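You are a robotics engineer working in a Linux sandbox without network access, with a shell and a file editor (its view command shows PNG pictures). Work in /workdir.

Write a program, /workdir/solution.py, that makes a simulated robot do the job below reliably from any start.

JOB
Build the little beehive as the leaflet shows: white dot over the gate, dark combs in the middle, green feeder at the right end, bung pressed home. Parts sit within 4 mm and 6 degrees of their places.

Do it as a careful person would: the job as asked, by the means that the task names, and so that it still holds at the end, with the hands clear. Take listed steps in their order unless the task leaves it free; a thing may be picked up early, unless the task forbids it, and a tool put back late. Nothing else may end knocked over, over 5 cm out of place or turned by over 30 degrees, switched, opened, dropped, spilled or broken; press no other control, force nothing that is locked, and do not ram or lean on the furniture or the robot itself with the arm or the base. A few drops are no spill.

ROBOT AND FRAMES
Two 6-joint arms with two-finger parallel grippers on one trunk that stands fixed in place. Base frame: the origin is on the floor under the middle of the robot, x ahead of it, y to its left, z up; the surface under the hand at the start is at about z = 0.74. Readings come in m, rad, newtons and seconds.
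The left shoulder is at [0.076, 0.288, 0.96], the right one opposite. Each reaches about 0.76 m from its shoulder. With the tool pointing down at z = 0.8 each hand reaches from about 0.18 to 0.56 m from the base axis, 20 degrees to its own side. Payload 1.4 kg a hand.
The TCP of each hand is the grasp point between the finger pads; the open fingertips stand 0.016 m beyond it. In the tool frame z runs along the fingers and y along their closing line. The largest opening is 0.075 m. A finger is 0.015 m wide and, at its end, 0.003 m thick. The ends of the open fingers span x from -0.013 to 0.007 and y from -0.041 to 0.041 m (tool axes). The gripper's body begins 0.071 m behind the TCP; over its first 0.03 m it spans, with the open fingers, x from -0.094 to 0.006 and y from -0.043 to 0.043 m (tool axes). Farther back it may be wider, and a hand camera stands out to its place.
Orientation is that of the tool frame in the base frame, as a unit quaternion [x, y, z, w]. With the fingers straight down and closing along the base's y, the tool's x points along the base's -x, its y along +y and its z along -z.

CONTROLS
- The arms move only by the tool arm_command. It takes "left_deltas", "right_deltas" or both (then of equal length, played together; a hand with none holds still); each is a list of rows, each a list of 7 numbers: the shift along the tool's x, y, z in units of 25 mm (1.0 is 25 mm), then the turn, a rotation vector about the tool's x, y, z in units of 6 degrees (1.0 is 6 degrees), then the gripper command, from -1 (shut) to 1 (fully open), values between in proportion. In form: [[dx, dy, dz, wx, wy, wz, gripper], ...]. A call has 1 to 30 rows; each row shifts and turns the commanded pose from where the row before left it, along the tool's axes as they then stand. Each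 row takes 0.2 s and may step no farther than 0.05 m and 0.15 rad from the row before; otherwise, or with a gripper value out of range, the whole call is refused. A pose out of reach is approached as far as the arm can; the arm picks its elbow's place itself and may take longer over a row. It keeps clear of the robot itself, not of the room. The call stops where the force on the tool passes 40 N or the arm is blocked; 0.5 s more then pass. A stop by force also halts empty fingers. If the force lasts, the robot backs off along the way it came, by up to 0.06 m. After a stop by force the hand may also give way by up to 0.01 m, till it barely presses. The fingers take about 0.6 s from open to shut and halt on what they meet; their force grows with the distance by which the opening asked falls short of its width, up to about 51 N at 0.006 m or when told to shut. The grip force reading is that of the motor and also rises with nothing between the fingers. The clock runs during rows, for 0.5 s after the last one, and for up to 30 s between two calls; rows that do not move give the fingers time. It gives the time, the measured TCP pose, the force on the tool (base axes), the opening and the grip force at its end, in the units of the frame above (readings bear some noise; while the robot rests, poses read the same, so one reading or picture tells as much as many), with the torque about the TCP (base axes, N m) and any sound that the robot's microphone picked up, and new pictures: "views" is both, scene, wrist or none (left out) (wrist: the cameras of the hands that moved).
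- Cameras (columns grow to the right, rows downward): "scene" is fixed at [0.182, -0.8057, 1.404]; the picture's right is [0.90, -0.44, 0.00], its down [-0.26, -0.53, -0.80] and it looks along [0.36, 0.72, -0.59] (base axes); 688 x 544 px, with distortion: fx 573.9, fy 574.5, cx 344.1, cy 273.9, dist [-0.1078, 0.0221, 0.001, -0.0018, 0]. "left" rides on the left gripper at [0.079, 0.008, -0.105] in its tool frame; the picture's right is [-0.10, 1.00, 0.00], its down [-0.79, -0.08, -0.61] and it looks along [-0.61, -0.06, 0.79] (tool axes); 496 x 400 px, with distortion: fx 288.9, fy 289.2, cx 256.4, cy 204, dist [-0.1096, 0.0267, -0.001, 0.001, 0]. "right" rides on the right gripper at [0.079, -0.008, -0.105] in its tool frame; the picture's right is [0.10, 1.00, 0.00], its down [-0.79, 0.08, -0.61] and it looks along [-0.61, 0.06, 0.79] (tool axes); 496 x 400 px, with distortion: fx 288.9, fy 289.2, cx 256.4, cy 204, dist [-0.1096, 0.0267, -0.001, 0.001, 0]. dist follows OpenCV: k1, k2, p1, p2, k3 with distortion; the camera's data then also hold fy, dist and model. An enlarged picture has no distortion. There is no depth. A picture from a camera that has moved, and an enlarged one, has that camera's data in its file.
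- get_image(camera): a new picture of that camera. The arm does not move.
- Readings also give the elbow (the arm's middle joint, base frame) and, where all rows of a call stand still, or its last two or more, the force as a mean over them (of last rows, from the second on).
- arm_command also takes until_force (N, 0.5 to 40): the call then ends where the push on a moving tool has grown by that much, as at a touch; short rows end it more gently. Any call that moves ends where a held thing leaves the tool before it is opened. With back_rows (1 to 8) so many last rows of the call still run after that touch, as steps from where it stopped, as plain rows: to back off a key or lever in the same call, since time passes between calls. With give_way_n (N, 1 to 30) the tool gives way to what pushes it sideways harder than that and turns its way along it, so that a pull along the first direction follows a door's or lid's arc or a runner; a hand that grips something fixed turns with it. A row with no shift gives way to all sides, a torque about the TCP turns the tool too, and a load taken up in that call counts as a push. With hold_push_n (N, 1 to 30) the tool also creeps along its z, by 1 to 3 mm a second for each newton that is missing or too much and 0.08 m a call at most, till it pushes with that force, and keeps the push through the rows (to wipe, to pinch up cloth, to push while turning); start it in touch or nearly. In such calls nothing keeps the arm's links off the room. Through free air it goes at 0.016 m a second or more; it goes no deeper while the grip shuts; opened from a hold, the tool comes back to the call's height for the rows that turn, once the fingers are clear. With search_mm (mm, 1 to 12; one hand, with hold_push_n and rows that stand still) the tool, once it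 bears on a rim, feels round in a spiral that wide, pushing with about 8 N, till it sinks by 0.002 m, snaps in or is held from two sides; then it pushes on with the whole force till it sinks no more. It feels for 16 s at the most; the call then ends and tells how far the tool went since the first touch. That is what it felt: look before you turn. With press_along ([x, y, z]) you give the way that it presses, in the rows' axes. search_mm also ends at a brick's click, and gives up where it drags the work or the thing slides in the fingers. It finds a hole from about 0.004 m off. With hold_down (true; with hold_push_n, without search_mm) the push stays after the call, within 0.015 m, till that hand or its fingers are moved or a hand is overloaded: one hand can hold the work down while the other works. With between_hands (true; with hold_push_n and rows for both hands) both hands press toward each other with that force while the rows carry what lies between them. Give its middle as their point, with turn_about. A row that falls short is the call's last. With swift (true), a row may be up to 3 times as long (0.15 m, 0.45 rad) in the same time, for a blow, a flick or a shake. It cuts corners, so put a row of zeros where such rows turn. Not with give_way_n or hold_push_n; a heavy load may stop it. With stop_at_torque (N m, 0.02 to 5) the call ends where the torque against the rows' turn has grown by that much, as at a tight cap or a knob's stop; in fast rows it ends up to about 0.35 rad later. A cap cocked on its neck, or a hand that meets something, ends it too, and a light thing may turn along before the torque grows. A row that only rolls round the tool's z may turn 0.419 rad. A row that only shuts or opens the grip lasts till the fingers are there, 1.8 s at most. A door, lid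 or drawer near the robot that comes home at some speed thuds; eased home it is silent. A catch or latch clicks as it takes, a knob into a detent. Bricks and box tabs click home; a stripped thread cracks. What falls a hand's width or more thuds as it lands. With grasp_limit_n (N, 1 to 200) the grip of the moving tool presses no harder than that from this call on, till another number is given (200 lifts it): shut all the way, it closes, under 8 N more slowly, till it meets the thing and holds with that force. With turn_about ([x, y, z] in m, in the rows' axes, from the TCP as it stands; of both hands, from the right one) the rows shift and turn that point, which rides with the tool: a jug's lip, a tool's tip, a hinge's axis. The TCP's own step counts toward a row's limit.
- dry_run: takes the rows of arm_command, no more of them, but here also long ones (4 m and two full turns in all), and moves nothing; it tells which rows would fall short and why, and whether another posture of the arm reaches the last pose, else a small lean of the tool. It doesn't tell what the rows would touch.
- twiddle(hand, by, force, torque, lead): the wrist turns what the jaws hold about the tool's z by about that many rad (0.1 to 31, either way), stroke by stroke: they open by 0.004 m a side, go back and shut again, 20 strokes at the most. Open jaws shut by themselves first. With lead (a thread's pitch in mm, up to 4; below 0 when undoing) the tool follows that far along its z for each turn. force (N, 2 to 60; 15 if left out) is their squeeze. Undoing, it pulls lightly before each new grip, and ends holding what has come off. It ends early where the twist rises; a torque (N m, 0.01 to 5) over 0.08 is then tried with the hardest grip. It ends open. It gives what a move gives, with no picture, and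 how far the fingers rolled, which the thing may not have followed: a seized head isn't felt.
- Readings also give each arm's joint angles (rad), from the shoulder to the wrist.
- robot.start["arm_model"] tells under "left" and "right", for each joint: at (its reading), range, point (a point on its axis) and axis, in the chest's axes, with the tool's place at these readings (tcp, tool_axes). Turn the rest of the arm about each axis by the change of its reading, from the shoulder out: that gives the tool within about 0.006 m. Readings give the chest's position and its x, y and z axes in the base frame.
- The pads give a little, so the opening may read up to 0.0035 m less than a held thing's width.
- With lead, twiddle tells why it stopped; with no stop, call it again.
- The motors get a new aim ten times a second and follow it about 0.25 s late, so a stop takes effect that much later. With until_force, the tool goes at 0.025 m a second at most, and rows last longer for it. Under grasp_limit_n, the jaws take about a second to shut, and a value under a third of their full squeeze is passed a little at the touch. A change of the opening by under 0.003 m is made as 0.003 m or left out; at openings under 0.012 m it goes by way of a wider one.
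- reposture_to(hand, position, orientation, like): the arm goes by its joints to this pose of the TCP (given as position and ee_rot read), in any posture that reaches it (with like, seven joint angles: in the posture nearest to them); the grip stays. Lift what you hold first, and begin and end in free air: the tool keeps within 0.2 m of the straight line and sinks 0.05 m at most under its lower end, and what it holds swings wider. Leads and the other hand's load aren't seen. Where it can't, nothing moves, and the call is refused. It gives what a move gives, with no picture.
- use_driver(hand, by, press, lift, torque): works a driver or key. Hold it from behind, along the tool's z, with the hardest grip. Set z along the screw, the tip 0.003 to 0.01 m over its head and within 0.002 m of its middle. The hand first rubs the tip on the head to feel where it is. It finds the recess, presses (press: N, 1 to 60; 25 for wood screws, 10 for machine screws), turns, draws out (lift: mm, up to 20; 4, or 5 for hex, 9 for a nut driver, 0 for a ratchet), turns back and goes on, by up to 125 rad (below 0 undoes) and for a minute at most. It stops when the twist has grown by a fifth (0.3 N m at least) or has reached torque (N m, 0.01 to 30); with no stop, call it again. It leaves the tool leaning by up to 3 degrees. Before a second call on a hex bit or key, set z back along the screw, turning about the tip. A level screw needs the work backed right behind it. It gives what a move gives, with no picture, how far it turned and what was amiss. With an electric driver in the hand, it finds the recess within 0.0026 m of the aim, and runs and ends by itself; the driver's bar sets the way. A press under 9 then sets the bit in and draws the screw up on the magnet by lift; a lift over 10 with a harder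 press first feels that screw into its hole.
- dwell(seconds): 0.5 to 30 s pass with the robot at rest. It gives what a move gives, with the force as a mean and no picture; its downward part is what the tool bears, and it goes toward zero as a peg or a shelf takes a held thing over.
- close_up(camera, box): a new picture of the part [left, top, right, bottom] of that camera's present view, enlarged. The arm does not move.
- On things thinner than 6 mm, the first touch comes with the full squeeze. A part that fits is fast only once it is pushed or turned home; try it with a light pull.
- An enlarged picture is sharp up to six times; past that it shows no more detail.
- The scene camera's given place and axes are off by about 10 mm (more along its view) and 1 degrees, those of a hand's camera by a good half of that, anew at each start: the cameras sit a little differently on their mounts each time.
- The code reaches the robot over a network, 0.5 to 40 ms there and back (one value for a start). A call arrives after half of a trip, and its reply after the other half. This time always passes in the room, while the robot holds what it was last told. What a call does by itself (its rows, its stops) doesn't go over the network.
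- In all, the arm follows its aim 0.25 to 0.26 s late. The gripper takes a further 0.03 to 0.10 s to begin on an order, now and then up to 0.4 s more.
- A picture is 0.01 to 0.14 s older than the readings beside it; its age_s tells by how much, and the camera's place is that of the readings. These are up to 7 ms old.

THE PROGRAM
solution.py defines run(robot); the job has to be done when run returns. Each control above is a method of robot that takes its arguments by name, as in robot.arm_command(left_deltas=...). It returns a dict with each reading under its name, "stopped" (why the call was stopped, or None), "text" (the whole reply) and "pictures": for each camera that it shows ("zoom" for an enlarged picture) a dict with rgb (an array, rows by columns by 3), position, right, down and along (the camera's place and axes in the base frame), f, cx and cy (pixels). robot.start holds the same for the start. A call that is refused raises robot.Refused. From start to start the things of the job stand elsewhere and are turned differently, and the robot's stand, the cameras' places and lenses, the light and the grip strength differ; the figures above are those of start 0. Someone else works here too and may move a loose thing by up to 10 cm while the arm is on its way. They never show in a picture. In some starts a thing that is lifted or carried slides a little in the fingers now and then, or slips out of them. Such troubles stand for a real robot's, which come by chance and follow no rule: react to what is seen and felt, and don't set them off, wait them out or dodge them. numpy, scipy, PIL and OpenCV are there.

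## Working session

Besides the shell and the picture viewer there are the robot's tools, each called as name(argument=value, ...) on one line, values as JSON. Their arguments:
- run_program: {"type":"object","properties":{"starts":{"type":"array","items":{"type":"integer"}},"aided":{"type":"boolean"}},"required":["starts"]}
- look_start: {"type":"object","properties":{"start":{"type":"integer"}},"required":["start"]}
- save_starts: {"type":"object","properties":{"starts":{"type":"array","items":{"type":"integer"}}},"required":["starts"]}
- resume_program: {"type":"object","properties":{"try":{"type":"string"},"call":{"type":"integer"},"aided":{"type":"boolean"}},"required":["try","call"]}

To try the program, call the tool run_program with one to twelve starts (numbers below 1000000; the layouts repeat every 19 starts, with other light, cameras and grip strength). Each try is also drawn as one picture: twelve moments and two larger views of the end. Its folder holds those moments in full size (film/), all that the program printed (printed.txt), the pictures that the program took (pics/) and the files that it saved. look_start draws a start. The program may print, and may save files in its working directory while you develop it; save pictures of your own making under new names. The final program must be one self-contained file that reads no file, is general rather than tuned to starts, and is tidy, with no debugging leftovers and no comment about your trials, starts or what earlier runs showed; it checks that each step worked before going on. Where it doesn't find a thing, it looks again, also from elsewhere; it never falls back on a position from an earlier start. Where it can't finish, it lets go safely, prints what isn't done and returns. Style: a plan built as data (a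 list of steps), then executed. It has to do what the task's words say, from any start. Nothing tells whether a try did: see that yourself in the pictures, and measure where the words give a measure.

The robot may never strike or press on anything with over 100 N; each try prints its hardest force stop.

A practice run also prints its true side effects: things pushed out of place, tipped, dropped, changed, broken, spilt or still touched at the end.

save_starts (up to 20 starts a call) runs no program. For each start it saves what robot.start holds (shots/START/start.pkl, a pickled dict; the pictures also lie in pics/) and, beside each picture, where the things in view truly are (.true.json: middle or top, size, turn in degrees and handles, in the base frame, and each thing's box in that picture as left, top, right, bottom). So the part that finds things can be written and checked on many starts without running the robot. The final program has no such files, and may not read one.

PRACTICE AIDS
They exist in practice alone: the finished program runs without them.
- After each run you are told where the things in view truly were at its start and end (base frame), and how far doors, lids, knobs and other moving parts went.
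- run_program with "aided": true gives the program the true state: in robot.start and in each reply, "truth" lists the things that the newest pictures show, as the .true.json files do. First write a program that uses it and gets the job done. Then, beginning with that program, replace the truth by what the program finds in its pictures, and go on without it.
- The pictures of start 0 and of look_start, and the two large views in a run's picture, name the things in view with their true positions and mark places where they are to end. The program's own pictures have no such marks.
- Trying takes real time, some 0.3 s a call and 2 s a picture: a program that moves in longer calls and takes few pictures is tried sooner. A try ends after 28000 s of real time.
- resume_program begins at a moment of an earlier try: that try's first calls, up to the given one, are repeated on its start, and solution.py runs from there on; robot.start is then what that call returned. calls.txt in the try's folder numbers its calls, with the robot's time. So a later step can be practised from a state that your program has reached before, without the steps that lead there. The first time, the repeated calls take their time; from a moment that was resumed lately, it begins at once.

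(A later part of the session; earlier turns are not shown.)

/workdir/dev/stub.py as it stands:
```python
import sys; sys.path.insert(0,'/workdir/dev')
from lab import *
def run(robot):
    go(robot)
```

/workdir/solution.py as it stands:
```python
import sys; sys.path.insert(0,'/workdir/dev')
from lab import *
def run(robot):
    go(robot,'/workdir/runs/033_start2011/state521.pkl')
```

```bash
cd /workdir/dev; cat s6_plan.py
```

```text
from s5_find import *  #dev

# ---------------------------------------------------------------- the parts, and how to hold them

LEANS = (12, 25, 35, 45, 54, 62, 70)
ROUND = range(0, 360, 20)
LIFT, SLIDE = False, True
TIP = (3, 0, 12)


def hand_spheres(opening):
    """Centres and radii of spheres that cover a hand."""
    body = [(-44, 0, -120, 33), (-44, 0, -165, 36), (-44, 0, -225, 42), (10, 0, -114, 10), (35, 0, -114, 10), (60, 0, -114, 11)]
    body += [(x, y, z, 8) for x, z in ((85.5, -106.5), (88.5, -123.5), (78.5, -116.5), (95.5, -113.5)) for y in (-12, 12)]
    body += [(x, y, -78, 17) for x in (-82, -44, -7) for y in (-29, 0, 29)]
    finger = [(x, 14, -62, 9) for x in (-69, -46, -23, 0)] + [(x, 12, -46, 8) for x in (-53, -26, 1)]
    finger += [(-38, 8, -30, 6.5), (2, 8, -30, 6.5)]
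    tip = [(-22, 3.3, -12, 3.3), (5, 3.3, -12, 3.3), (-13, 2.5, 0, 2.5), (5, 2.5, 0, 2.5), (-3.5, 1.5, 14, 1.5), (5.4, 1.5, 14, 1.5)]
    rows = np.array(body + [(x, s * (y + 500 * opening), z, r) for x, y, z, r in finger + tip for s in (-1, 1)]) / 1000
    return rows[:, :3], rows[:, 3]


CENTRES, RADII = hand_spheres(0)
FINGERS = CENTRES[:, 2] > -0.04
RADII, COUNTS = RADII + np.where(FINGERS, -0.003, 0.002), np.where(FINGERS, 2.0, 1.0)


def distances(P, bodies, far=0.07):
    """How far points are from the nearest body, up to `far`."""
    flat_P = P.reshape(-1, 3)
    d = np.full(len(flat_P), far)
    low = np.nonzero(flat_P[:, 2] < max([apply(b.T, b.shape.corners)[:, 2].max() for b in bodies] + [-9]) + far)[0]
    x, y, z = flat_P[low].T.copy()
    for body in bodies:
        box = apply(body.T, body.shape.corners)
        (x0, y0, z0), (x1, y1, z1) = box.min(0) - far, box.max(0) + far
        near = low[(x > x0) & (x < x1) & (y > y0) & (y < y1) & (z > z0) & (z < z1)]
        for chunk in np.array_split(near, len(near) // 20000 + 1) if len(near) else ():
            d[chunk] = np.minimum(d[chunk], body.shape.depth(apply(inv(body.T), flat_P[chunk])))
    return d.reshape(P.shape[:-1])


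def carried(T, P):
    """Points (..., n, 3) that ride on poses (..., 4, 4)."""
    return P @ np.swapaxes(T[..., :3, :3], -1, -2) + T[..., None, :3, 3]


def raised(T, height):
    T = T.copy()
    T[..., 2, 3] += height
    return T


def crowding(clear):
    """The cost of passing this close to something."""
    return np.where(clear < 0, np.inf, 2.5 * np.maximum(1 - clear / 0.014, 0) ** 2)


class Kind:
    """A sort of part: its shape, how many ways round it looks the same, its weight, and its grasps.

    Each spot is (point, headings, width, opening, cost, whether the part may only be slid), in mm and degrees;
    `pad` is the point between the fingers that goes there.
    """

    def __init__(self, shape, turns=1, weight=0.0, rise=0.03, spots=(), pad=(0, 0, 0), passable=False, skews=()):
        self.shape, self.turns, self.weight, self.rise, self.skews = shape, turns, weight, rise, skews
        self.round = turns > 2
        size = shape.hi - shape.lo
        grid = [np.linspace(a, b, int(n / 0.022) + 2) for a, b, n in zip(shape.lo, shape.hi, size)]
        P = np.stack(np.meshgrid(*grid), -1).reshape(-1, 3)
        self.skin = P[((P == shape.lo) | (P == shape.hi)).any(1)]
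        rows = [(pose(np.array(point) / 1000, tool_axes(*np.radians([heading, lean]))) @ pose(np.array(pad) / -1000),
                 width / 1000, opening / 1000, cost + (lean / 48) ** 2, slide)
                for point, headings, width, opening, cost, slide in spots for heading in headings for lean in LEANS]
        if rows:
            G, width, opening, cost, slide = (np.array(column) for column in zip(*rows))
            spheres = np.array([hand_spheres(each)[0] for each in opening])
            P = carried(G, spheres)
            own = np.min([distances(P + UP * h, [Body("", shape, np.eye(4))]) for h in (0, 0.02, 0.045)], 0) - RADII
            cost = cost + crowding(own[:, ~FINGERS].min(1))
            ok = np.isfinite(cost)
            self.G, self.width, self.opening, self.cost, self.slide, self.spheres, P = (
                each[ok] for each in (G, width, opening, cost, slide, spheres, P))
            apart = np.array([(np.linalg.norm(p[:, None] - P[:, None], axis=3) - RADII - RADII[:, None]).min((1, 2))
                              for p in P]) if passable else None
            self.clash = None if apart is None else crowding(0.5 * (apart - 0.016))

    def unlike(self, G):
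        """How far each grasp is from this one."""
        return ((self.G - G) ** 2).sum((1, 2)) / 0.05 + ((self.G - G)[:, :3, 3] ** 2).sum(1) / 0.02 ** 2

    def nearest(self, G):
        """The grasp for lifting that is most like this one."""
        return np.where(self.slide, np.inf, self.unlike(G)).argmin()

    def skewed(self, angle):
        """The grasps with the hand turned about the upright; it reaches farther, for the closing fingers squeeze the part outward."""
        S = self.G.copy()
        S[:, :3, 3] += 0.035 * abs(angle) ** 1.5 * unit(self.G[:, :3, 2] * (1, 1, 0))
        S[:, :3, :3] = rz(angle) @ self.G[:, :3, :3]
        return S

    def copies(self, T):
        """The poses in which the part looks the same."""
        return np.array([T @ flat(0, 0, 0, 2 * math.pi * k / self.turns) for k in range(self.turns)])


def frame_kind(shape):
    spots = [((0, y, 99), (h,), 18, 31, (y / 36) ** 2, LIFT)
             for h in (90, -90) for y in np.sign(h) * np.array([-42, -28, -14, 0, 20])]
    return Kind(shape, 2, 0.8, 0.11, spots, passable=True)


def make_kinds():
    posts = [((x, -68, 36), (0, 90, 180, 270), 20, 42, cost, way) for x in (-34, 34) for cost, way in ((8, LIFT), (0, SLIDE))]
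    rails = [((x, 96.6, 36), (0, 180), 11, 34, 1, SLIDE) for x in (-70, 0, 70)]
    rails += [((x, y, 36), (90, 270), 11, 34, 1, SLIDE) for x in (-124.8, 124.8) for y in (-15, 50)]
    walls = [((x, y, 100), (0, 180), 14, 40, (x / 40) ** 2, LIFT) for x in (-68, -34, 0, 34, 68) for y in (-66, 66)]
    walls += [((x, y, 98), (90, 270), 14, 40, 3 + abs(y) / 20, LIFT) for x in (-111, 111) for y in (-30, 0, 30)]
    handle = [((x, 0, 85), (0, 180), 20, 46, (x / 30) ** 2, LIFT) for x in (-39, -30, -16, 0, 16, 30, 39)]
    handle += [((x, 0, 93), (0, 180), 20, 46, 0, SLIDE) for x in (-24, 0, 24)]
    return {
        "floor": Kind(floor_shape(), 1, 3.5, 0.025, posts + rails),
        "gate": Kind(gate_shape(), 2, 0.2, 0.035, [((x, 0, 36), (0, 180), 8, 32, abs(x) / 8, LIFT) for x in (-12, 0, 12)]),
        "box": Kind(box_shape(), 1, 3.6, 0.05, walls),
        "comb": frame_kind(frame_shape(DARK, 9.9)),
        "foundation": frame_kind(frame_shape(PINE, 1)),
        "feeder": frame_kind(feeder_shape()),
        "crown board": Kind(crown_shape(), 2, 1.3, 0.03, [((0, 0, 15), ROUND, 52, 75, 0, LIFT)], TIP),
        "bung": Kind(bung_shape(), len(ROUND), 0.2, 0.04, [((0, 0, 22), ROUND, 38, 58, 0, LIFT)], TIP),
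        "roof": Kind(roof_shape(), 2, 3.5, 0.075, handle, passable=True, skews=(15, 28, 40, 50)),
        "frame": Kind(any_frame_shape(), 2),
        "rack": Kind(rack_shape(), 2), "gate block": Kind(holder_shape(), 2), "leaflet": Kind(leaflet_shape())}


class Part(Body):
    def __init__(self, name, kind, T):
        super().__init__(name, kind.shape, T)
        self.kind, self.snapped, self.pushes, self.haunts = kind, False, 0, []
        self.sureness = 0.0 if name in ("floor", "box", "frame") else np.inf  # of its way round, or a frame's sort
        self.votes = np.zeros(3)


# ---------------------------------------------------------------- planning

HANDS = tuple(SIDE)
REGRASP, HANDOVER = 9.0, 6.0
SKIMP = 0.015  # by how much less than usual a part may be lifted at the end of an arm's reach


def spacing(T, shape, bodies):
    """The least gap, seen from above, between a shape's outline at poses (..., 4, 4) and the bodies' outlines."""
    mine = carried(T, shape.corners)[..., :2]
    least = np.full(T.shape[:-2], 1.0)
    for body in bodies:
        theirs = apply(body.T, body.shape.corners)[:, :2]
        axes = np.concatenate([np.broadcast_to(body.T[:2, :3], T[..., :2, :3].shape), T[..., :2, :3]], -1)
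        axes = axes / np.maximum(np.linalg.norm(axes, axis=-2, keepdims=True), 0.3)
        a, b = mine @ axes, theirs @ axes
        apart = np.maximum(a.min(-2) - b.max(-2), b.min(-2) - a.max(-2))
        least = np.minimum(least, np.where(np.linalg.norm(axes, axis=-2) > 0.9, apart, -1).max(-1))
    return least


def level_poses(x, y, z, yaw):
    x, y, z, yaw = np.broadcast_arrays(x, y, z, yaw)
    T = np.tile(np.eye(4), x.shape + (1, 1))
    T[..., 0, 0], T[..., 0, 1], T[..., 1, 0], T[..., 1, 1] = np.cos(yaw), -np.sin(yaw), np.sin(yaw), np.cos(yaw)
    T[..., :3, 3] = np.stack([x, y, z], -1)
    return T


class Planner:
    """Chooses grasps, resting places on the way and the hive's site, from what the arms can reach."""

    def __init__(self, arms, room, parts):
        self.arms, self.room, self.parts, self.rng = arms, room, parts, np.random.default_rng(0)
        self.table, self.shunned, self.least_toil = None, {}, -np.inf

    def map_table(self, seen):
        """Notes the area that the things stand on and, from the points seen of it, where the table begins."""
        used = np.vstack([apply(part.T, part.shape.corners)[:, :2] for part in self.parts])
        self.table = ConvexHull(used).equations
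        near = min(np.percentile(seen[:, 0], 0.1), used[:, 0].min()) - 0.015
        self.room[0].local = pose((max(near - self.room[0].shape.lo[0], 0.0), 0, 0))

    def others(self, part):
        """The parts that stay behind when this one is taken."""
        return [other for other in self.parts if part not in other.line() and not isinstance(other.line()[-1], Arm)]

    def on_table(self, T, shape):
        """Whether the shape keeps to the area that the things stood on at first, which is surely table."""
        P = carried(T, shape.corners)[..., :2]
        return (P @ self.table[:, :2].T + self.table[:, 2]).max((-1, -2)) < 0.02

    def holding(self, kind, stations, bodies, rise, itself=(), spheres=None):
        """The cost [station, hand, grasp] of holding a part at each station, and of lifting it straight up."""
        T = (stations[:, None] if stations.ndim == 3 else stations) @ kind.G
        cost = np.empty((len(T), 2, len(kind.G)))
        above, barely = (raised(T, np.where(kind.slide, 0.03, max(height, 0.04))) for height in (rise, rise - SKIMP))
        for h, arm in enumerate(self.arms.values()):
            margin = arm.joints_for(T)[1]
            ok = margin > 0.02
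            margin[ok] = np.minimum(margin[ok], arm.joints_for(above[ok])[1] + 0.02)
            cost[:, h] = np.where(margin > 0.02, 3 * np.maximum(1 - margin / 0.3, 0) ** 2 + 200 * np.maximum(0.07 - margin, 0), np.inf)
            short = ok & (margin <= 0.02)
            cost[:, h][short] = np.where(arm.joints_for(barely[short])[1] > 0, 20, np.inf)
        s, g = np.nonzero(np.isfinite(cost).any(1))
        P = carried(T[s, g], kind.spheres[g] if spheres is None else spheres)
        d = np.minimum(distances(P, bodies), distances(P + 0.035 * UP, bodies))
        d = np.minimum(d, distances(P, itself) + np.where(FINGERS, -0.002, 0.008))
        cost[s, :, g] += crowding(((d - RADII) * COUNTS).min(1) / (1 + kind.weight / 5))[:, None]
        return cost + kind.cost / 2

    def stuck(self, part, stations):
        """The cost [station, 1, grasp] of sliding: infinite where something stands in the straight way."""
        start, others, t = part.T, self.others(part), np.linspace(0.15, 0.85, 6)[:, None]
        turn = wrap(np.arctan2(stations[:, 1, 0], stations[:, 0, 0]) - yaw_of(start))
        p = start[:3, 3] + t[..., None] * (stations[:, :3, 3] - start[:3, 3])
        way = level_poses(p[..., 0], p[..., 1], TABLE_Z, yaw_of(start) + t * turn)
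        free = (spacing(way, part.shape, others) > min(0.004, spacing(start, part.shape, others))).all(0)
        return np.where(part.kind.slide & ~free[:, None, None], np.inf, 0)

    def picking(self, part, starts):
        """The cost [hand, grasp] of taking a part, and the turn by which the closing fingers are to set it straight."""
        kind, others = part.kind, self.others(part)
        riders = [other for other in self.parts if other.parent is part]
        cost = self.holding(kind, starts, others + riders + self.room, kind.rise).min(0)
        skew = np.zeros(cost.shape)
        for angle in np.radians([s * a for a in kind.skews for s in (-1, 1)]):
            turned = starts[:, None] @ kind.skewed(angle) @ np.linalg.inv(kind.G)
            wide = self.holding(kind, turned, others + self.room, kind.rise, [part], hand_spheres(OPEN)[0])
            room = spacing(turned, kind.shape, others)[:, None]
            wide = (wide + np.where(room > -0.012, 450 * np.maximum(0.012 - room, 0), np.inf)).min(0) + 2.5 + 10 * angle ** 2
            cost, skew = np.minimum(cost, wide), np.where(wide < cost, angle, skew)
        return cost + self.shunned.get(part, 0.0), skew

    def shun(self, part, hand, g):
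        """Makes a grasp that failed, and those much like it, less attractive."""
        alike = np.exp(-part.kind.unlike(part.kind.G[g]))
        self.shunned[part] = self.shunned.get(part, 0.0) + 2.5 * np.outer(np.array(HANDS) == hand, alike)

    def table_stations(self, part, count):
        """Free places on the table near a part, upright."""
        n = 6000
        x, y = (part.T[:2, 3] + self.rng.normal(size=(n, 2)) * self.rng.uniform(0.02, 0.16, (n, 1))).T
        T = level_poses(x, y, TABLE_Z, self.rng.uniform(0, 2 * math.pi, n))
        return T[self.on_table(T, part.shape) & (spacing(T, part.shape, self.others(part)) > 0.02)][:count]

    def air_stations(self, part):
        """Places between the two arms where a part may change hands."""
        T = level_poses(*np.meshgrid((0.35, 0.4, 0.45), (-0.06, 0, 0.06), (0.87, 0.92, 0.96), np.radians(range(0, 360, 20))))
        T = T.reshape(-1, 4, 4)
        return T[distances(carried(T, part.kind.skin), self.others(part) + self.room).min(1) > 0.04]

    def ways(self, part, starts, far):
        """All ways of coming to hold a part: rounds of (cost [hand, grasp], the moves that lead to each)."""
        kind, others = part.kind, self.others(part)
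        if isinstance(part.parent, Arm):
            cost = np.full((2, len(kind.G)), np.inf)
            cost[HANDS.index(part.parent.side), kind.nearest(inv(part.local))] = 0.0
            rounds = [(cost, lambda h, g: [])]
        else:
            cost, skew = self.picking(part, starts)
            rounds = [(cost, lambda h, g: [("take", HANDS[h], g, skew[h, g])])]
        if not far:
            return rounds
        table = self.table_stations(part, 260)
        at_table = self.holding(kind, table, others + self.room, kind.rise)
        moved = 8 * np.linalg.norm(table[:, :2, 3] - part.T[:2, 3], axis=1)

        def regrasp(cost, moves, extra):
            down = (cost + at_table + extra).reshape(len(table), -1)
            up = (down.min(1) + moved + REGRASP)[:, None, None] + at_table

            def trace(h, g):
                s = up[:, h, g].argmin()
                return moves(*np.unravel_index(down[s].argmin(), cost.shape)) + [("put", table[s]), ("take", HANDS[h], g, 0)]
            return up.min(0), trace

        def handover(cost, moves):
            across = (cost + at_air)[:, ::-1, :, None] + kind.clash + at_air[:, :, None, :] + HANDOVER

            def trace(h, g):
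                s, first = np.unravel_index(across[:, h, :, g].argmin(), across[:, h, :, g].shape)
                return moves(1 - h, first) + [("pass", air[s], HANDS[h], g)]
            return across.min((0, 2)), trace

        if len(table):
            rounds.append(regrasp(*rounds[0], self.stuck(part, table)))
            rounds.append(regrasp(*rounds[1], 0.0))
        if kind.clash is not None:
            air = self.air_stations(part)
            at_air = self.holding(kind, air, others + self.room, 0.0) + np.where(kind.slide, np.inf, 0)
            rounds += [handover(*each) for each in rounds] if len(air) else []
        return rounds

    def route(self, part, goal, afresh=False):
        """The cheapest list of moves that brings a part to its goal, or None; `afresh` asks for another grasp."""
        kind, others = part.kind, self.others(part)
        goals = kind.copies(goal)
        placing = self.holding(kind, goals, others + self.room, kind.rise, spheres=hand_spheres(kind.width.max())[0])
        placing += np.where(kind.slide & (goal[2, 3] > TABLE_Z + 0.005), np.inf, 0)
        placing += self.stuck(part, goals)
        for far in (False, True):
            rounds = self.ways(part, part.T[None], far)
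            total = np.array([cost + placing for cost, _ in rounds])
            total[0] += 30 * afresh
            if total.min() < (np.inf if far else REGRASP):
                k, s, h, g = np.unravel_index(total.argmin(), total.shape)
                self.last = total.min()  #dev
                return rounds[k][1](h, g) + [("put", goals[s])]
        return None

    def site(self, jobs, leeway):
        """Where to build: the pose of the floor from which all (part, place on the floor) are easiest to do.

        The floor may stay where it is if that costs no more than `leeway` over the site that was chosen before.
        """
        floor = jobs[0][0]
        ways = [[cost for cost, _ in self.ways(part, part.kind.copies(part.T), not part.kind.round)] for part, _ in jobs]
        if self.toil(floor.T[None], jobs, ways, True) < self.least_toil + leeway:
            return floor.T

        def free(spots, most):
            heaps = [level_poses(*some.T[:2], TABLE_Z, some[:, 2]) for some in np.array_split(spots, len(spots) // 20000 + 1)]
            heaps = [T[self.on_table(T, floor.shape)] for T in heaps]
            return np.concatenate([T[spacing(T, floor.shape, self.others(floor)) > 0.008] for T in heaps])[:most]

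        def best(sites, count, hindered=True):
            toil = [self.toil(sites[k:k + 200], jobs, ways, hindered) for k in range(0, len(sites), 200)]
            return sites[np.argsort(np.concatenate(toil))[:count]]

        spots = self.rng.uniform((0.42, -0.15, -math.pi), (0.76, 0.3, math.pi), (300000, 3))
        sites = free(spots[np.argsort(spots[:, 0] + self.rng.exponential(0.15, len(spots)))], 2500)
        sites = best(best(np.concatenate([floor.T[None], sites]), 80, False), 5)
        for _ in range(3):
            spots = np.array([(*site[:2, 3], yaw_of(site)) for site in sites] * 100)
            sites = best(np.concatenate([sites, free(spots + self.rng.normal(size=spots.shape) * (0.008, 0.008, 0.07), 40)]), 5)
        self.least_toil = self.toil(sites[:1], jobs, ways, True)[0]
        return sites[0]

    def toil(self, sites, jobs, ways, hindered):
        """The cost of building at each site; `hindered` counts in how the hive there hinders taking the parts."""
        floor = jobs[0][0]
        built, waiting = [], self.others(floor)
        total = 3 * np.maximum(1 - spacing(sites, floor.shape, waiting) / 0.03, 0) ** 2
        for (part, place), (direct, *roundabout) in zip(jobs, ways):
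            kind, waiting = part.kind, [other for other in waiting if other is not part]
            roundabout = np.minimum(np.min(roundabout + [direct + 30], 0), 60.0)
            if hindered and part is not floor:
                P = carried(np.linalg.inv(sites)[:, None] @ part.T @ kind.G, kind.spheres)
                free, direct = direct.min(), direct + crowding(((distances(P, built) - RADII) * COUNTS).min(-1))[:, None]
                roundabout = roundabout + np.minimum(direct.min((1, 2), keepdims=True), 99) - min(free, 99)
            inside = crowding((distances(carried(place @ kind.G, kind.spheres), built) - RADII)[:, ~FINGERS].min(1))
            placing = self.holding(kind, sites @ place, waiting + self.room, kind.rise) + inside
            placing += self.stuck(part, sites) if part is floor else np.where(kind.slide, np.inf, 0)
            stays = (sites == part.T).all((1, 2))
            total += np.where(stays, 0.0, np.minimum((np.minimum(direct, roundabout) + placing).min((1, 2)), 200))
            built.append(Body("", part.shape, place))
            self.detail = (self.detail if len(built) > 1 else []) + [total.copy()]  #dev
        self.best, self.detail = total.min(), np.diff(np.array(self.detail)[:, total.argmin()], prepend=0)  #dev
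        return total

    def figure(self, arm, q):
        """Centres and radii of spheres that cover an arm at joint readings (..., 6)."""
        centres, radii = hand_spheres(arm.gap if arm.held else max(arm.gap, arm.opening))
        elbow, wrist = np.moveaxis(arm.joints_at(q)[..., 1:3, :], -2, 0)
        forearm = np.stack([elbow + t * (wrist - elbow) for t in (0, 0.25, 0.5, 0.75, 1)], -2)
        return np.concatenate([carried(arm.pose_at(q), centres), forearm], -2), np.r_[radii, np.full(5, 0.055)]

    @staticmethod
    def headroom(arm, T, height):
        """How far a hand is to rise straight up from a pose: that high, or as little less as its reach asks."""
        heights = np.linspace(height, height - SKIMP - 0.005, 9)
        margin = arm.joints_for(np.array([raised(T, each) for each in heights]))[1]
        return heights[np.minimum(margin, 0).argmax()]

    def clearance(self, arm):
        """How far a hand, with what it holds, is from the things on the table."""
        P, radii = self.figure(arm, arm.q)
        if arm.held:
            P, radii = np.r_[P, apply(arm.held.T, arm.held.kind.skin)], np.r_[radii, np.zeros(len(arm.held.kind.skin))]
        return (distances(P, self.others(arm.held) + self.room[:1]) - radii).min()

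    def refuge(self, arm):
        """The nearest place on the table where the hand can put down what it holds."""
        part = arm.held
        table = self.table_stations(part, 260)
        cost = self.holding(part.kind, table, self.others(part) + self.room, 0.0)
        cost = cost[:, HANDS.index(arm.side), part.kind.nearest(inv(part.local))]
        if not np.isfinite(cost).any():
            raise Mishap(f"no room for the {part.name}")
        return table[(cost + 8 * np.linalg.norm(table[:, :2, 3] - part.T[:2, 3], axis=1)).argmin()]

    def landing(self, part):
        """Where a part would first touch something if it were lowered straight down."""
        drops = np.arange(0, 0.4, 0.003)
        clear = distances(apply(part.T, part.kind.skin) - drops[:, None, None] * UP, self.others(part) + self.room)
        return raised(part.T, -drops[(clear.min(1) < 0).argmax()])

    def parking(self, arm, eye, watched):
        """Joint readings at which an arm is out of the way, and hides few of these points from the scene camera."""
        side = SIDE[arm.side]
        T = np.array([pose(shoulder(arm.side) + [r * math.cos(a), r * math.sin(a), z], tool_axes(a + roll, lean))
                      for a in side * np.radians([15, 35, 55, 75, 95]) for r in (0.22, 0.28) for z in (0.0, 0.05)
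                      for lean in (0.1, 0.4) for roll in (-1.2, 0, 1.2)])
        q, margin = arm.joints_for(T)
        P, radii = self.figure(arm, q)
        aside = ((P - eye) ** 2).sum(-1)[..., None] - ((P - eye) @ unit(watched - eye).T) ** 2
        hidden = (aside < (radii[:, None] + 0.01) ** 2).any(1).mean(1)
        clear = (distances(P, self.room) - radii).min(1)
        return q[(hidden + 0.012 * np.abs(q[:, [0, 5]]).sum(1) + (margin < 0.15) + (clear < 0.02)).argmin()]

    def path(self, arm, goal, slide=False):
        """Joint readings, one a row, that lead to the goal's clear of everything, keeping a held part level."""
        held, start = arm.held, arm.q
        bodies = self.others(held) + self.room + self.arms[OTHER[arm.side]].bodies()
        other = self.arms[OTHER[arm.side]].held
        bodies += [] if other in (None, held) else [other]
        ends = arm.pose_at(np.array([start, goal]))
        ups = held.local[:3, 2] if held else None
        t = np.linspace(0, 4, 33)
        hats = np.maximum(1 - np.abs(t[:, None] - np.arange(5)), 0)

        def trace(knots):
            """Knots (..., 3, 6) hold the progress, a shift, a turn and a lean, on top of the straight way in joints."""
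            u = hats[:, 1:4] @ knots[..., :1] + hats[:, 4:]
            bump = hats[:, 1:4] @ knots[..., 1:]
            T = arm.pose_at(start + u * (goal - start))
            if held:
                want = unit((1 - u) * (ends[0, :3, :3] @ ups) + u * (ends[1, :3, :3] @ ups))
                turn = Rotation.from_rotvec(np.cross(T[..., :3, :3] @ ups, want).reshape(-1, 3))
                T[..., :3, :3] = turn.as_matrix().reshape(T[..., :3, :3].shape) @ T[..., :3, :3]
            else:
                T[..., :3, :3] = T[..., :3, :3] @ Rotation.from_rotvec(bump.reshape(-1, 5)[:, 4:] * [0, 1, 0]).as_matrix().reshape(T[..., :3, :3].shape)
            T[..., :3, :3] = level_poses(0, 0, 0, bump[..., 3])[..., :3, :3] @ T[..., :3, :3]
            T[..., :3, 3] += bump[..., :3]
            if slide:
                T[..., 2, 3] = ends[0, 2, 3] + u[..., 0] * (ends[1, 2, 3] - ends[0, 2, 3])
            q, margin = arm.joints_for(T)
            P, radii = self.figure(arm, q)
            clear = (distances(P, bodies) - radii).min(-1)
            if held:
                skin = carried(T @ held.local, held.kind.skin)
                clear = np.minimum(clear, distances(skin, [b for b in bodies if not (slide and b is self.room[0])]).min(-1))
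            steps = np.linalg.norm(np.diff(T[..., :3, 3], axis=-2), axis=-1) + 0.12 * np.abs(np.diff(q, axis=-2)).max(-1)
            gone = np.pad(np.cumsum(steps, -1), [(0, 0)] * (steps.ndim - 1) + [(1, 0)])
            slope = 0.0 if slide else 0.2
            need = np.minimum(clear[..., :1] + slope * gone, clear[..., -1:] + slope * (gone[..., -1:] - gone))
            need = np.minimum(need - 0.003, 0.003 if slide else 0.016)
            reach = np.minimum(0.05, np.minimum(margin[..., :1], margin[..., -1:]) - 0.01)
            wrong = np.maximum(need - clear, 0) + 0.2 * np.maximum(reach - margin, 0) + np.maximum(steps.max(-1) - 0.09, 0)[..., None]
            near = (np.maximum(1 - clear[..., 1:] / 0.035, 0) ** 2 * steps).sum(-1)
            return gone[..., -1] + 4 * near + 60 * wrong.sum(-1), wrong.max(-1), q, gone, clear

        best = np.zeros((3, 6))
        best[:, 0] = (0.25, 0.5, 0.75)
        cost, wrong, q, gone, clear = trace(best)
        sigma = np.array([0.15, 0.05, 0.05, 0.05, 0.2, 0.2]) * (0.4 if slide else 1.0)
        for attempt in range(14):
            if wrong <= 0 and (cost < 1.35 * gone[-1] or attempt >= 4):
                break
            scale = self.rng.uniform(0.1, 1.0 if attempt % 4 < 2 else 0.4, (40, 1, 1))
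            knots = best + sigma * scale * (self.rng.normal(size=(40, 3, 6)) + self.rng.normal(size=(40, 1, 6)))
            if attempt == 0:
                knots[:20, :, 0] = (0.02, 0.5, 0.98)
                knots[:20, :, 3] = np.linspace(0.02, 0.17, 20)[:, None]
                knots[:20:2, :, [1, 2, 4, 5]] = 0
            knots[..., 0] = np.clip(knots[..., 0], 0, 1)
            tried = trace(knots)
            k = tried[0].argmin()
            if tried[0][k] < cost:
                best, (cost, wrong, q, gone, clear) = knots[k], (each[k] for each in tried)
        if wrong > 0.004:
            raise Mishap("no free way")
        pace = np.minimum(np.clip(0.9 * clear, 0.014, 0.045), 0.012 + 0.35 * np.minimum(gone, gone[-1] - gone))
        rows = np.r_[0, np.cumsum(np.diff(gone) / pace[1:] + 1e-9)]
        at = np.linspace(0, rows[-1], int(rows[-1]) + 3)[1:]
        return np.stack([np.interp(at, rows, each) for each in q.T], -1)
```

resume_program(try="033_start2011", call=521, aided=true)

```text
start 2011: the program ran to its end; ended at 1166 s after 45 calls; force stops 0; side effects: none; picture: runs/038_start2011/film.png
truly, at the start (base frame, m): hive floor middle [0.697, 0.105, 0.758], turned -96.0 degrees; entrance gate middle [0.533, 0.147, 0.765], turned -95.0 degrees; hive box middle [0.723, 0.486, 0.795], turned 74.0 degrees; foundation frame middle [0.534, -0.143, 0.797], turned -98.0 degrees; foundation frame middle [0.517, -0.265, 0.797], turned -98.0 degrees; comb frame middle [0.528, -0.184, 0.797], turned -98.0 degrees; comb frame middle [0.506, -0.346, 0.797], turned -98.0 degrees; foundation frame middle [0.512, -0.306, 0.797], turned -98.0 degrees; frame feeder middle [0.523, -0.225, 0.797], turned -98.0 degrees; crown board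 middle [0.512, 0.395, 0.752], turned -91.0 degrees; hive roof middle [0.749, -0.342, 0.785], turned -84.0 degrees; cork bung middle [0.5, 0.026, 0.755], turned 134.0 degrees; frame rack middle [0.52, -0.245, 0.789], turned -98.0 degrees; gate block middle [0.533, 0.147, 0.748], turned -95.0 degrees
truly, at the end (base frame, m): hive floor middle [0.652, 0.026, 0.758], turned -114.0 degrees; entrance gate middle [0.59, 0.053, 0.778], turned 66.0 degrees; hive box middle [0.668, 0.02, 0.813], turned -114.0 degrees; crown board middle [0.669, 0.02, 0.88], turned -114.0 degrees; hive roof middle [0.669, 0.019, 0.901], turned 66.0 degrees; cork bung middle [0.669, 0.02, 0.893], turned 97.0 degrees; frame rack middle [0.521, -0.245, 0.789], turned -98.0 degrees; gate block middle [0.533, 0.147, 0.748], turned -95.0 degrees
The beehive is built.
```

```bash
cd /workdir; cut -c1-220 runs/038_start2011/log.txt | tail -40; cp -r dev dev_bak8; cp dev/stub.py solution.py; cat dev/st.py; cat dev/lg.sh
```

```text
[521 0s 3] ROUTE roof (752,-343,739,96) r70[39  0]~50>(672,20,856,-114) 18.5
[528 1098s 19]   o0  righ[ 1.9 -0.3  1.2  0.1  0.  -0.1] 
[529 1101s 21] at grasp [ 0.2  0.4 -0.1 -0.1 -0.3 -0. ]
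[530 1102s 22] gap 0.0217
[533 1103s 24]   o2 roo:1.0/348/0.9 roof[-5.4  1.   0.4 -0.1  0.4  0.1] 
[536 1107s 29]   o4 roo:1.0/347/0.9 roof[-3.1 -1.3  2.8 -0.2  0.7 -0.1] 
[540 1122s 45]   o6 roo:0.7/161/0.5 
[546 1130s 54]   o8 roo:0.8/176/0.5 
[547 1133s 55] aimed [0.6] [-1.  -0.3  5.4  0.2  0.1  0.2] | err [-0.4  0.4 -1.7] t0
[548 1134s 57] dipped [-0.1 -1.7 -4.9 -0.5 -0.5  0.2] | err [-0.3  0.3 -4. ] t1
[549 1136s 58] dipped [  0.   -1.9 -10.6  -0.7  -0.6   0.2] | err [-0.3  0.3 -3.7] t1
[551 1136s 60]   o10 roo:0.8/165/0.5 
[554 1141s 66] aimed [0.5] [-0.4  0.9  5.9  0.  -0.2 -0.3] | err [-1.9  0.7 -0.2] t1
[556 1141s 68]   o12 roo:0.8/181/0.5 
[557 1144s 69] aimed [0.5] [-0.9  0.7  6.5  0.2 -0.2 -0.2] | err [-1.  -0.1 -1.6] t0
[558 1145s 71] dipped [-0.3 -0.4 -1.8 -0.3 -0.6 -0.1] | err [-0.7 -0.8 -2.9] t1
[563 1150s 77]   o14  roof[ 3.2 -0.4 -0.6 -0.1  0.3 -0.3] 
[563 1150s 77] left [ 0.6  0.6  0.5 -0.   0.4 -0.2] | err [ 0.1 -0.4  0.4] t0
[566 1166s 86] END []
[566 1166s 86] robot calls took 75
# per part: calls, aims, dips, mishaps
import sys,glob,re
for d in sorted(sum([glob.glob('/workdir/runs/'+a+'*') for a in sys.argv[1:]],[])):
    rows=[]; o=''
    for l in open(d+'/log.txt',errors='ignore'):
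        m=re.match(r'\[(\d+) (\d+)s \d+\] (\S+) ?(.*)',l)
        if not m:
            if 'Error' in l: o+=' '+l.strip()
            continue
        n,t,tag,rest=m.groups()
        if tag=='ROUTE': rows.append([rest[:4],int(n),0,0,'',re.sub(r'\[[^]]*\]|\([^)]*\)| [\d.]+$','',rest.split(') ',1)[1]).strip()])
        elif rows and tag=='aimed': rows[-1][2]+=1
        elif rows and tag=='dipped': rows[-1][3]+=1
        elif rows and tag=='MISHAP': rows[-1][4]+=' !'+rest[:60]
        elif tag=='END': o+=f' END {n} calls {t}s '+rest
    print(d.split('/')[-1],o); print('   ','; '.join(f'{r[1]} {r[0]} {r[5]} a{r[2]}d{r[3]}{r[4]}' for r in rows))
#!/bin/bash
# usage: lg.sh run [from] [to]  -- short log
f=$(ls -d /workdir/runs/$1* | head -1)/log.txt
awk -v a=${2:-0} -v b=${3:-99999} '{n=substr($1,2)+0; if(n>=a && n<=b) print}' $f | grep -v "^\[[0-9 s]*\]   o" | grep -v "candidate\|tried\|sides\|best of\|^ \[\|] frames\| down \| pressed \| gap \|REPLY .'stop" | cut -c1-150
```

View /workdir/runs/038_start2011/film.png

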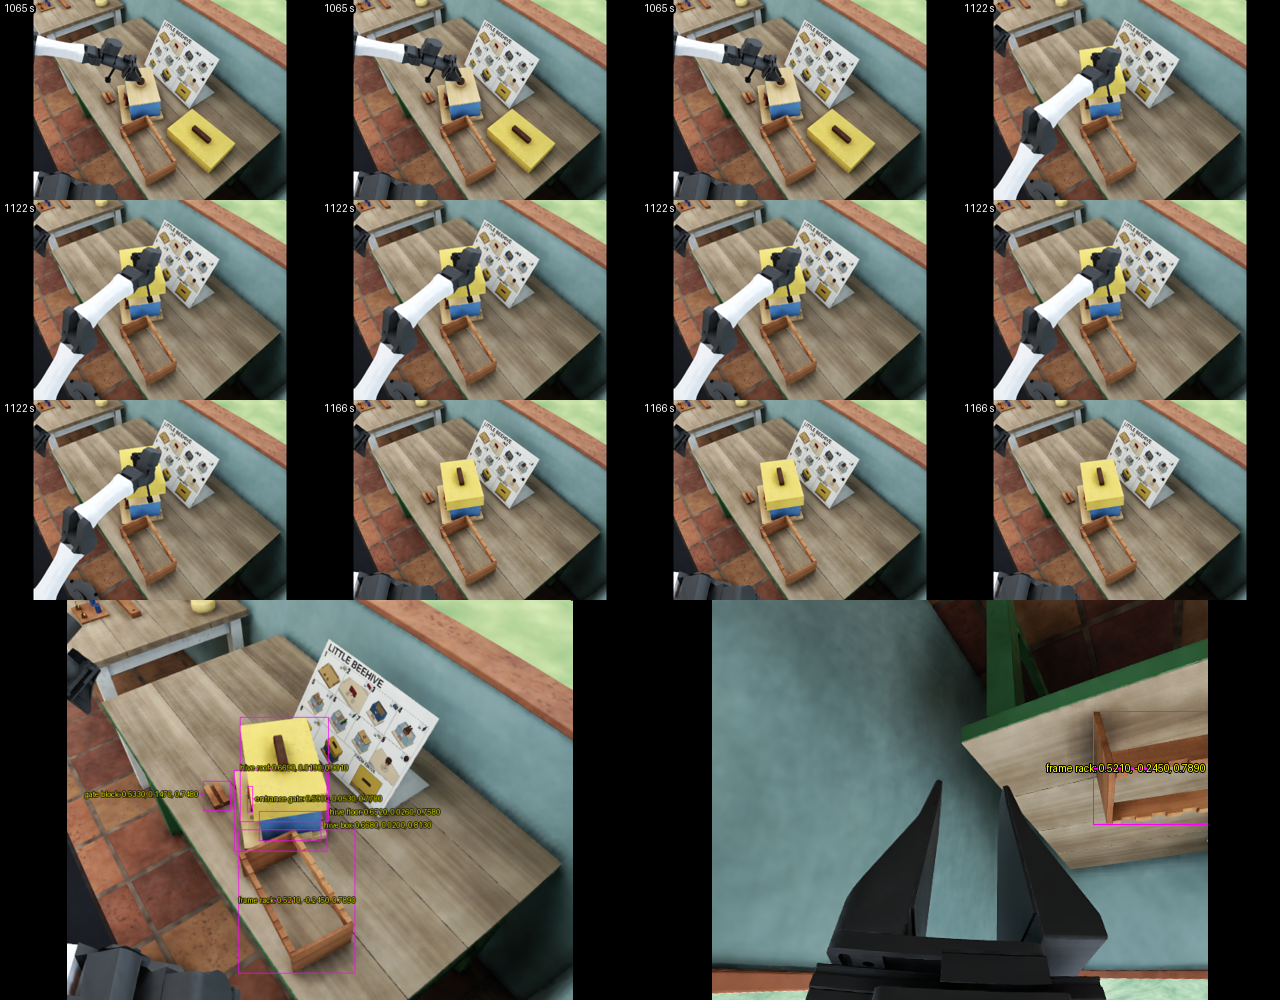

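run_program(starts=[2109,2110,2111,2112,2113,2114], aided=true)

```text
start 2109: the program ran to its end; ended at 913 s after 450 calls; force stops 0; side effects: none; picture: runs/039_start2109/film.png
truly, at the start (base frame, m): hive floor middle [0.608, 0.014, 0.758], turned -86.0 degrees; entrance gate middle [0.429, 0.048, 0.765], turned -120.0 degrees; hive box middle [0.709, 0.323, 0.795], turned -7.0 degrees; foundation frame middle [0.411, -0.193, 0.797], turned -92.0 degrees; foundation frame middle [0.407, -0.316, 0.797], turned -92.0 degrees; comb frame middle [0.409, -0.234, 0.797], turned -92.0 degrees; comb frame middle [0.404, -0.398, 0.797], turned -92.0 degrees; foundation frame middle [0.405, -0.357, 0.797], turned -92.0 degrees; frame feeder middle [0.408, -0.275, 0.797], turned -92.0 degrees; crown board middle [0.431, 0.3, 0.752], turned -94.0 degrees; hive roof middle [0.608, -0.347, 0.785], turned -82.0 degrees; cork bung middle [0.41, -0.062, 0.755], turned -102.0 degrees; frame rack middle [0.407, -0.295, 0.789], turned -92.0 degrees; gate block middle [0.429, 0.048, 0.748], turned -120.0 degrees
truly, at the end (base frame, m): hive floor middle [0.574, -0.016, 0.758], turned -96.0 degrees; entrance gate middle [0.507, -0.008, 0.778], turned -96.0 degrees; hive box middle [0.591, -0.017, 0.813], turned -96.0 degrees; crown board middle [0.591, -0.017, 0.88], turned -96.0 degrees; hive roof middle [0.593, -0.017, 0.901], turned 84.0 degrees; gate block middle [0.43, 0.048, 0.748], turned -120.0 degrees; frame rack middle [0.412, -0.295, 0.789], turned -91.0 degrees
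The beehive is built.

start 2110: the program ran to its end; ended at 924 s after 457 calls; force stops 0; side effects: none; picture: runs/039_start2110/film.png
truly, at the start (base frame, m): hive floor middle [0.567, -0.016, 0.758], turned 9.0 degrees; entrance gate middle [0.359, 0.118, 0.765], turned -87.0 degrees; hive box middle [0.586, 0.338, 0.795], turned 88.0 degrees; foundation frame middle [0.362, -0.202, 0.797], turned -88.0 degrees; foundation frame middle [0.366, -0.325, 0.797], turned -88.0 degrees; comb frame middle [0.363, -0.243, 0.797], turned -88.0 degrees; comb frame middle [0.369, -0.407, 0.797], turned -88.0 degrees; foundation frame middle [0.368, -0.366, 0.797], turned -88.0 degrees; frame feeder middle [0.365, -0.284, 0.797], turned -88.0 degrees; crown board middle [0.396, 0.323, 0.752], turned -88.0 degrees; hive roof middle [0.582, -0.344, 0.785], turned -79.0 degrees; cork bung middle [0.353, -0.035, 0.755], turned 42.0 degrees; frame rack middle [0.365, -0.305, 0.789], turned -88.0 degrees; gate block middle [0.359, 0.118, 0.748], turned -87.0 degrees
truly, at the end (base frame, m): hive floor middle [0.522, -0.055, 0.758], turned -19.0 degrees; entrance gate middle [0.5, -0.119, 0.778], turned 161.0 degrees; hive box middle [0.529, -0.04, 0.813], turned -19.0 degrees; hive roof middle [0.528, -0.041, 0.901], turned -19.0 degrees; frame rack middle [0.37, -0.305, 0.789], turned -88.0 degrees
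The beehive is built.

start 2111: the program ran to its end; ended at 1308 s after 770 calls; force stops 0; side effects: none; picture: runs/039_start2111/film.png
truly, at the start (base frame, m): hive floor middle [0.616, 0.057, 0.758], turned -80.0 degrees; entrance gate middle [0.412, 0.152, 0.765], turned -94.0 degrees; hive box middle [0.713, 0.446, 0.795], turned -137.0 degrees; foundation frame middle [0.404, -0.167, 0.797], turned -91.0 degrees; foundation frame middle [0.402, -0.29, 0.797], turned -91.0 degrees; comb frame middle [0.404, -0.208, 0.797], turned -91.0 degrees; comb frame middle [0.401, -0.372, 0.797], turned -91.0 degrees; foundation frame middle [0.402, -0.331, 0.797], turned -91.0 degrees; frame feeder middle [0.403, -0.249, 0.797], turned -91.0 degrees; crown board middle [0.471, 0.355, 0.752], turned -98.0 degrees; hive roof middle [0.619, -0.284, 0.785], turned -94.0 degrees; cork bung middle [0.368, -0.006, 0.755], turned -134.0 degrees; gate block middle [0.412, 0.152, 0.748], turned -94.0 degrees; frame rack middle [0.403, -0.27, 0.789], turned -91.0 degrees
truly, at the end (base frame, m): hive floor middle [0.543, -0.001, 0.758], turned 165.0 degrees; entrance gate middle [0.56, 0.064, 0.786], turned -16.0 degrees; hive box middle [0.54, -0.019, 0.813], turned 165.0 degrees; hive roof middle [0.541, -0.018, 0.901], turned 165.0 degrees; frame rack middle [0.406, -0.27, 0.789], turned -90.0 degrees; gate block middle [0.412, 0.152, 0.748], turned -94.0 degrees
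Not done: gate

start 2112: the program ran to its end; ended at 974 s after 474 calls; force stops 0; side effects: none; picture: runs/039_start2112/film.png
truly, at the start (base frame, m): hive floor middle [0.652, 0.007, 0.758], turned -95.0 degrees; entrance gate middle [0.479, 0.104, 0.765], turned -86.0 degrees; hive box middle [0.699, 0.39, 0.795], turned 89.0 degrees; foundation frame middle [0.451, -0.131, 0.797], turned -90.0 degrees; foundation frame middle [0.45, -0.254, 0.797], turned -90.0 degrees; comb frame middle [0.45, -0.172, 0.797], turned -90.0 degrees; comb frame middle [0.449, -0.336, 0.797], turned -90.0 degrees; foundation frame middle [0.449, -0.295, 0.797], turned -90.0 degrees; frame feeder middle [0.45, -0.213, 0.797], turned -90.0 degrees; crown board middle [0.505, 0.386, 0.752], turned -103.0 degrees; hive roof middle [0.819, -0.305, 0.785], turned -2.0 degrees; cork bung middle [0.402, -0.002, 0.755], turned -118.0 degrees; gate block middle [0.479, 0.104, 0.748], turned -86.0 degrees; frame rack middle [0.45, -0.233, 0.789], turned -90.0 degrees
truly, at the end (base frame, m): hive floor middle [0.619, -0.033, 0.758], turned -42.0 degrees; entrance gate middle [0.574, -0.083, 0.778], turned -42.0 degrees; hive box middle [0.63, -0.021, 0.813], turned -41.0 degrees; hive roof middle [0.632, -0.02, 0.901], turned 139.0 degrees; frame rack middle [0.452, -0.234, 0.789], turned -90.0 degrees; gate block middle [0.478, 0.104, 0.748], turned -87.0 degrees
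The beehive is built.

start 2113: the program ran to its end; ended at 220 s after 66 calls; force stops 0; side effects: none; picture: runs/039_start2113/film.png
truly, at the start (base frame, m): hive floor middle [0.67, 0.003, 0.758], turned 98.0 degrees; entrance gate middle [0.472, 0.191, 0.765], turned -118.0 degrees; hive box middle [0.699, 0.332, 0.795], turned 70.0 degrees; foundation frame middle [0.462, -0.134, 0.797], turned -93.0 degrees; foundation frame middle [0.456, -0.256, 0.797], turned -93.0 degrees; comb frame middle [0.46, -0.175, 0.797], turned -93.0 degrees; comb frame middle [0.451, -0.338, 0.797], turned -93.0 degrees; foundation frame middle [0.453, -0.297, 0.797], turned -93.0 degrees; frame feeder middle [0.458, -0.215, 0.797], turned -93.0 degrees; crown board middle [0.471, 0.385, 0.752], turned -80.0 degrees; hive roof middle [0.702, -0.339, 0.785], turned 90.0 degrees; cork bung middle [0.437, -0.005, 0.755], turned 174.0 degrees; gate block middle [0.472, 0.191, 0.748], turned -118.0 degrees; frame rack middle [0.457, -0.236, 0.789], turned -93.0 degrees
truly, at the end (base frame, m): hive floor middle [0.616, 0.041, 0.758], turned 68.0 degrees; entrance gate middle [0.472, 0.191, 0.765], turned -118.0 degrees; hive box middle [0.699, 0.332, 0.795], turned 70.0 degrees; foundation frame middle [0.462, -0.134, 0.797], turned -93.0 degrees; foundation frame middle [0.456, -0.256, 0.797], turned -93.0 degrees; comb frame middle [0.46, -0.175, 0.797], turned -93.0 degrees; comb frame middle [0.451, -0.338, 0.797], turned -93.0 degrees; foundation frame middle [0.453, -0.297, 0.797], turned -93.0 degrees; frame feeder middle [0.458, -0.215, 0.797], turned -93.0 degrees; crown board middle [0.471, 0.385, 0.752], turned -80.0 degrees;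 hive roof middle [0.702, -0.339, 0.785], turned 90.0 degrees; cork bung middle [0.437, -0.005, 0.755], turned 174.0 degrees; gate block middle [0.472, 0.191, 0.748], turned -118.0 degrees; frame rack middle [0.457, -0.236, 0.789], turned -93.0 degrees
Not done: gate, box, comb, comb, foundation, foundation, foundation, feeder, crown board, bung, roof

start 2114: the program ran to its end; ended at 907 s after 458 calls; force stops 0; side effects: none; picture: runs/039_start2114/film.png
truly, at the start (base frame, m): hive floor middle [0.615, 0.051, 0.758], turned -88.0 degrees; entrance gate middle [0.426, 0.059, 0.765], turned -83.0 degrees; hive box middle [0.61, 0.371, 0.795], turned -83.0 degrees; foundation frame middle [0.422, -0.15, 0.797], turned -96.0 degrees; foundation frame middle [0.409, -0.272, 0.797], turned -96.0 degrees; comb frame middle [0.418, -0.191, 0.797], turned -96.0 degrees; comb frame middle [0.4, -0.354, 0.797], turned -96.0 degrees; foundation frame middle [0.405, -0.313, 0.797], turned -96.0 degrees; frame feeder middle [0.413, -0.232, 0.797], turned -96.0 degrees; crown board middle [0.415, 0.339, 0.752], turned -94.0 degrees; hive roof middle [0.657, -0.375, 0.785], turned 124.0 degrees; cork bung middle [0.431, -0.026, 0.755], turned -151.0 degrees; gate block middle [0.426, 0.059, 0.748], turned -83.0 degrees; frame rack middle [0.411, -0.252, 0.789], turned -96.0 degrees
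truly, at the end (base frame, m): hive floor middle [0.585, 0.029, 0.758], turned -75.0 degrees; entrance gate middle [0.519, 0.012, 0.778], turned -75.0 degrees; hive box middle [0.601, 0.034, 0.813], turned -75.0 degrees; hive roof middle [0.602, 0.034, 0.901], turned -76.0 degrees; frame rack middle [0.415, -0.254, 0.789], turned -96.0 degrees; gate block middle [0.425, 0.059, 0.748], turned -83.0 degrees
The beehive is built.
```

```bash
cd /workdir/dev; python3 st.py 039; ./lg.sh 039_start2113 | cut -c1-200 | head -60
```

```text
039_start2109  END 450 calls 913s []
    36 floo l25s> a0d0; 56 gate r25> a1d1; 86 box  l62> a1d1; 119 comb r54> a3d4; 154 comb r54> a5d9; 204 foun r62> a3d3; 242 foun r62> a2d3; 272 foun r45> a2d2; 303 feed r45> a2d3; 335 crow l45> a1d1; 361 bung r45> a2d1; 405 roof r70~15> a3d2
039_start2110  END 457 calls 924s []
    36 floo r25s> a0d0; 54 gate r25> a1d1; 79 box  l35> a1d1; 108 comb r45> a2d2; 146 comb r45> a2d2; 176 foun r25> a2d2; 204 foun r35> a3d5; 242 foun r54> a2d2; 273 feed r62> a2d2; 302 crow l45> a1d1; 332 bung l45> a1d2; 378 roof r54> a3d2; 418 roof l54> a2d2
039_start2111  END 770 calls 1308s ['gate']
    34 floo l35s> a0d0; 53 gate l25> a1d2; 78 gate l25> a1d1; 101 gate l25> a1d1; 125 gate l25> a1d1; 149 gate l25> a1d1; 172 gate l25> a1d1; 199 gate l25> a1d1; 223 gate l25> a1d1; 253 gate l25> a1d1; 277 gate l25> a1d1; 300 gate l25> a1d1; 323 gate l25> a1d1; 346 box  l45> a2d1; 379 comb r54> a0d0 !stopped in row 5 (right hand): the held thing left the tool;; 394 comb r54> a2d2; 422 comb r45> a2d3; 455 foun r62> a2d2; 485 foun r62> a2d2; 519 foun r35> a3d2; 553 feed r35> a2d2; 585 crow l35> a1d1; 609 bung r35> a1d1; 649 roof r54~40> a0d0; 662 roof > a0d0 !the box is not where it was; 671 roof > a4d1 !the roof cannot be brought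 over its place; 711 roof =l45> a4d2
039_start2112  END 474 calls 974s []
    39 floo r45s>l45> a0d0 !the floor is not where it was; 50 floo l45s> a0d0; 73 gate l45> a1d1; 100 box  l45>l54> a0d0; 118 box  l54> a1d1; 147 comb r45> a2d2; 178 comb r62> a3d2; 213 foun r45> a2d2; 245 foun r45> a2d2; 275 foun r62> a2d2; 307 feed r62> a2d2; 337 crow l54> a1d1; 365 bung r54> a1d1; 411 roof r70=l62> a3d2
039_start2113  END 66 calls 220s ['gate', 'box', 'comb', 'comb', 'foundation', 'foundation', 'foundation', 'feeder', 'crown board', 'bung', 'roof']
    45 floo l35s> a0d0; 64 gate NONE a0d0 !the gate is out of reach; 64 gate NONE a0d0 !the gate is out of reach; 64 gate NONE a0d0 !the gate is out of reach; 64 gate NONE a0d0 !the gate is out of reach; 64 gate NONE a0d0 !the gate is out of reach; 64 gate NONE a0d0 !the gate is out of reach; 64 gate NONE a0d0 !the gate is out of reach; 64 gate NONE a0d0 !the gate is out of reach; 64 gate NONE a0d0 !the gate is out of reach; 64 gate NONE a0d0 !the gate is out of reach; 64 gate NONE a0d0 !the gate is out of reach; 64 gate NONE a0d0 !the gate is out of reach
039_start2114  END 458 calls 907s []
    29 floo l25s> a0d0; 48 gate l35> a1d2; 76 box  l35> a1d1; 104 comb r54> a3d4; 149 comb r54> a2d3; 182 foun r62> a2d3; 218 foun r62> a3d3; 256 foun r54> a2d2; 287 feed r54> a3d3; 323 crow l45> a1d1; 349 bung l54> a1d2; 400 roof r54=l70> a3d3
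[45 129s 124] FOUND  box 2,0[19] roo 2,0 flo 2,0[25] cro 2,-0 gat 2,-0 gat 2,0 bun 2,-10 rac 1,0 com 2,0 fou 1,0 fou 1,-0 fee 2,-0 com 1,0 fou 2,0 sce
[45 129s 181] site [612.8  41.6] 66.98934256872877 [ 2.9  7.9  3.9  5.7  2.7  1.5  2.5  1.6  6.2  0.9  1.3 14.4]
[45 129s 181] ROUTE floor (671,5,740,98) l35s[125  50]>(613,42,740,67) 2.5
[52 185s 208] at grasp [-0.4 -0.4  0.4 -0.  -0.  -0.1]
[64 201s 227] ROUTE gate (472,192,746,62) NONE 2.5
[64 201s 227] MISHAP the gate is out of reach
[64 201s 228] ROUTE gate (472,192,746,62) NONE 2.5
[64 201s 228] MISHAP the gate is out of reach
[64 201s 229] ROUTE gate (472,192,746,62) NONE 2.5
[64 201s 229] MISHAP the gate is out of reach
[64 201s 231] ROUTE gate (472,192,746,62) NONE 2.5
[64 201s 231] MISHAP the gate is out of reach
[64 201s 232] ROUTE gate (472,192,746,62) NONE 2.5
[64 201s 232] MISHAP the gate is out of reach
[64 201s 233] ROUTE gate (472,192,746,62) NONE 2.5
[64 201s 233] MISHAP the gate is out of reach
[64 201s 234] ROUTE gate (472,192,746,62) NONE 2.5
[64 201s 234] MISHAP the gate is out of reach
[64 201s 235] ROUTE gate (472,192,746,62) NONE 2.5
[64 201s 235] MISHAP the gate is out of reach
[64 201s 235] ROUTE gate (472,192,746,62) NONE 2.5
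[64 201s 235] MISHAP the gate is out of reach
[64 201s 237] ROUTE gate (472,192,746,62) NONE 2.5
[64 201s 237] MISHAP the gate is out of reach
[64 201s 237] ROUTE gate (472,192,746,62) NONE 2.5
[64 201s 237] MISHAP the gate is out of reach
[64 201s 238] ROUTE gate (472,192,746,62) NONE 2.5
[64 201s 238] MISHAP the gate is out of reach
[66 220s 247] END ['gate', 'box', 'comb', 'comb', 'foundation', 'foundation', 'foundation', 'feeder', 'crown board', 'bung', 'roof']
[66 220s 247] robot calls took 143
```

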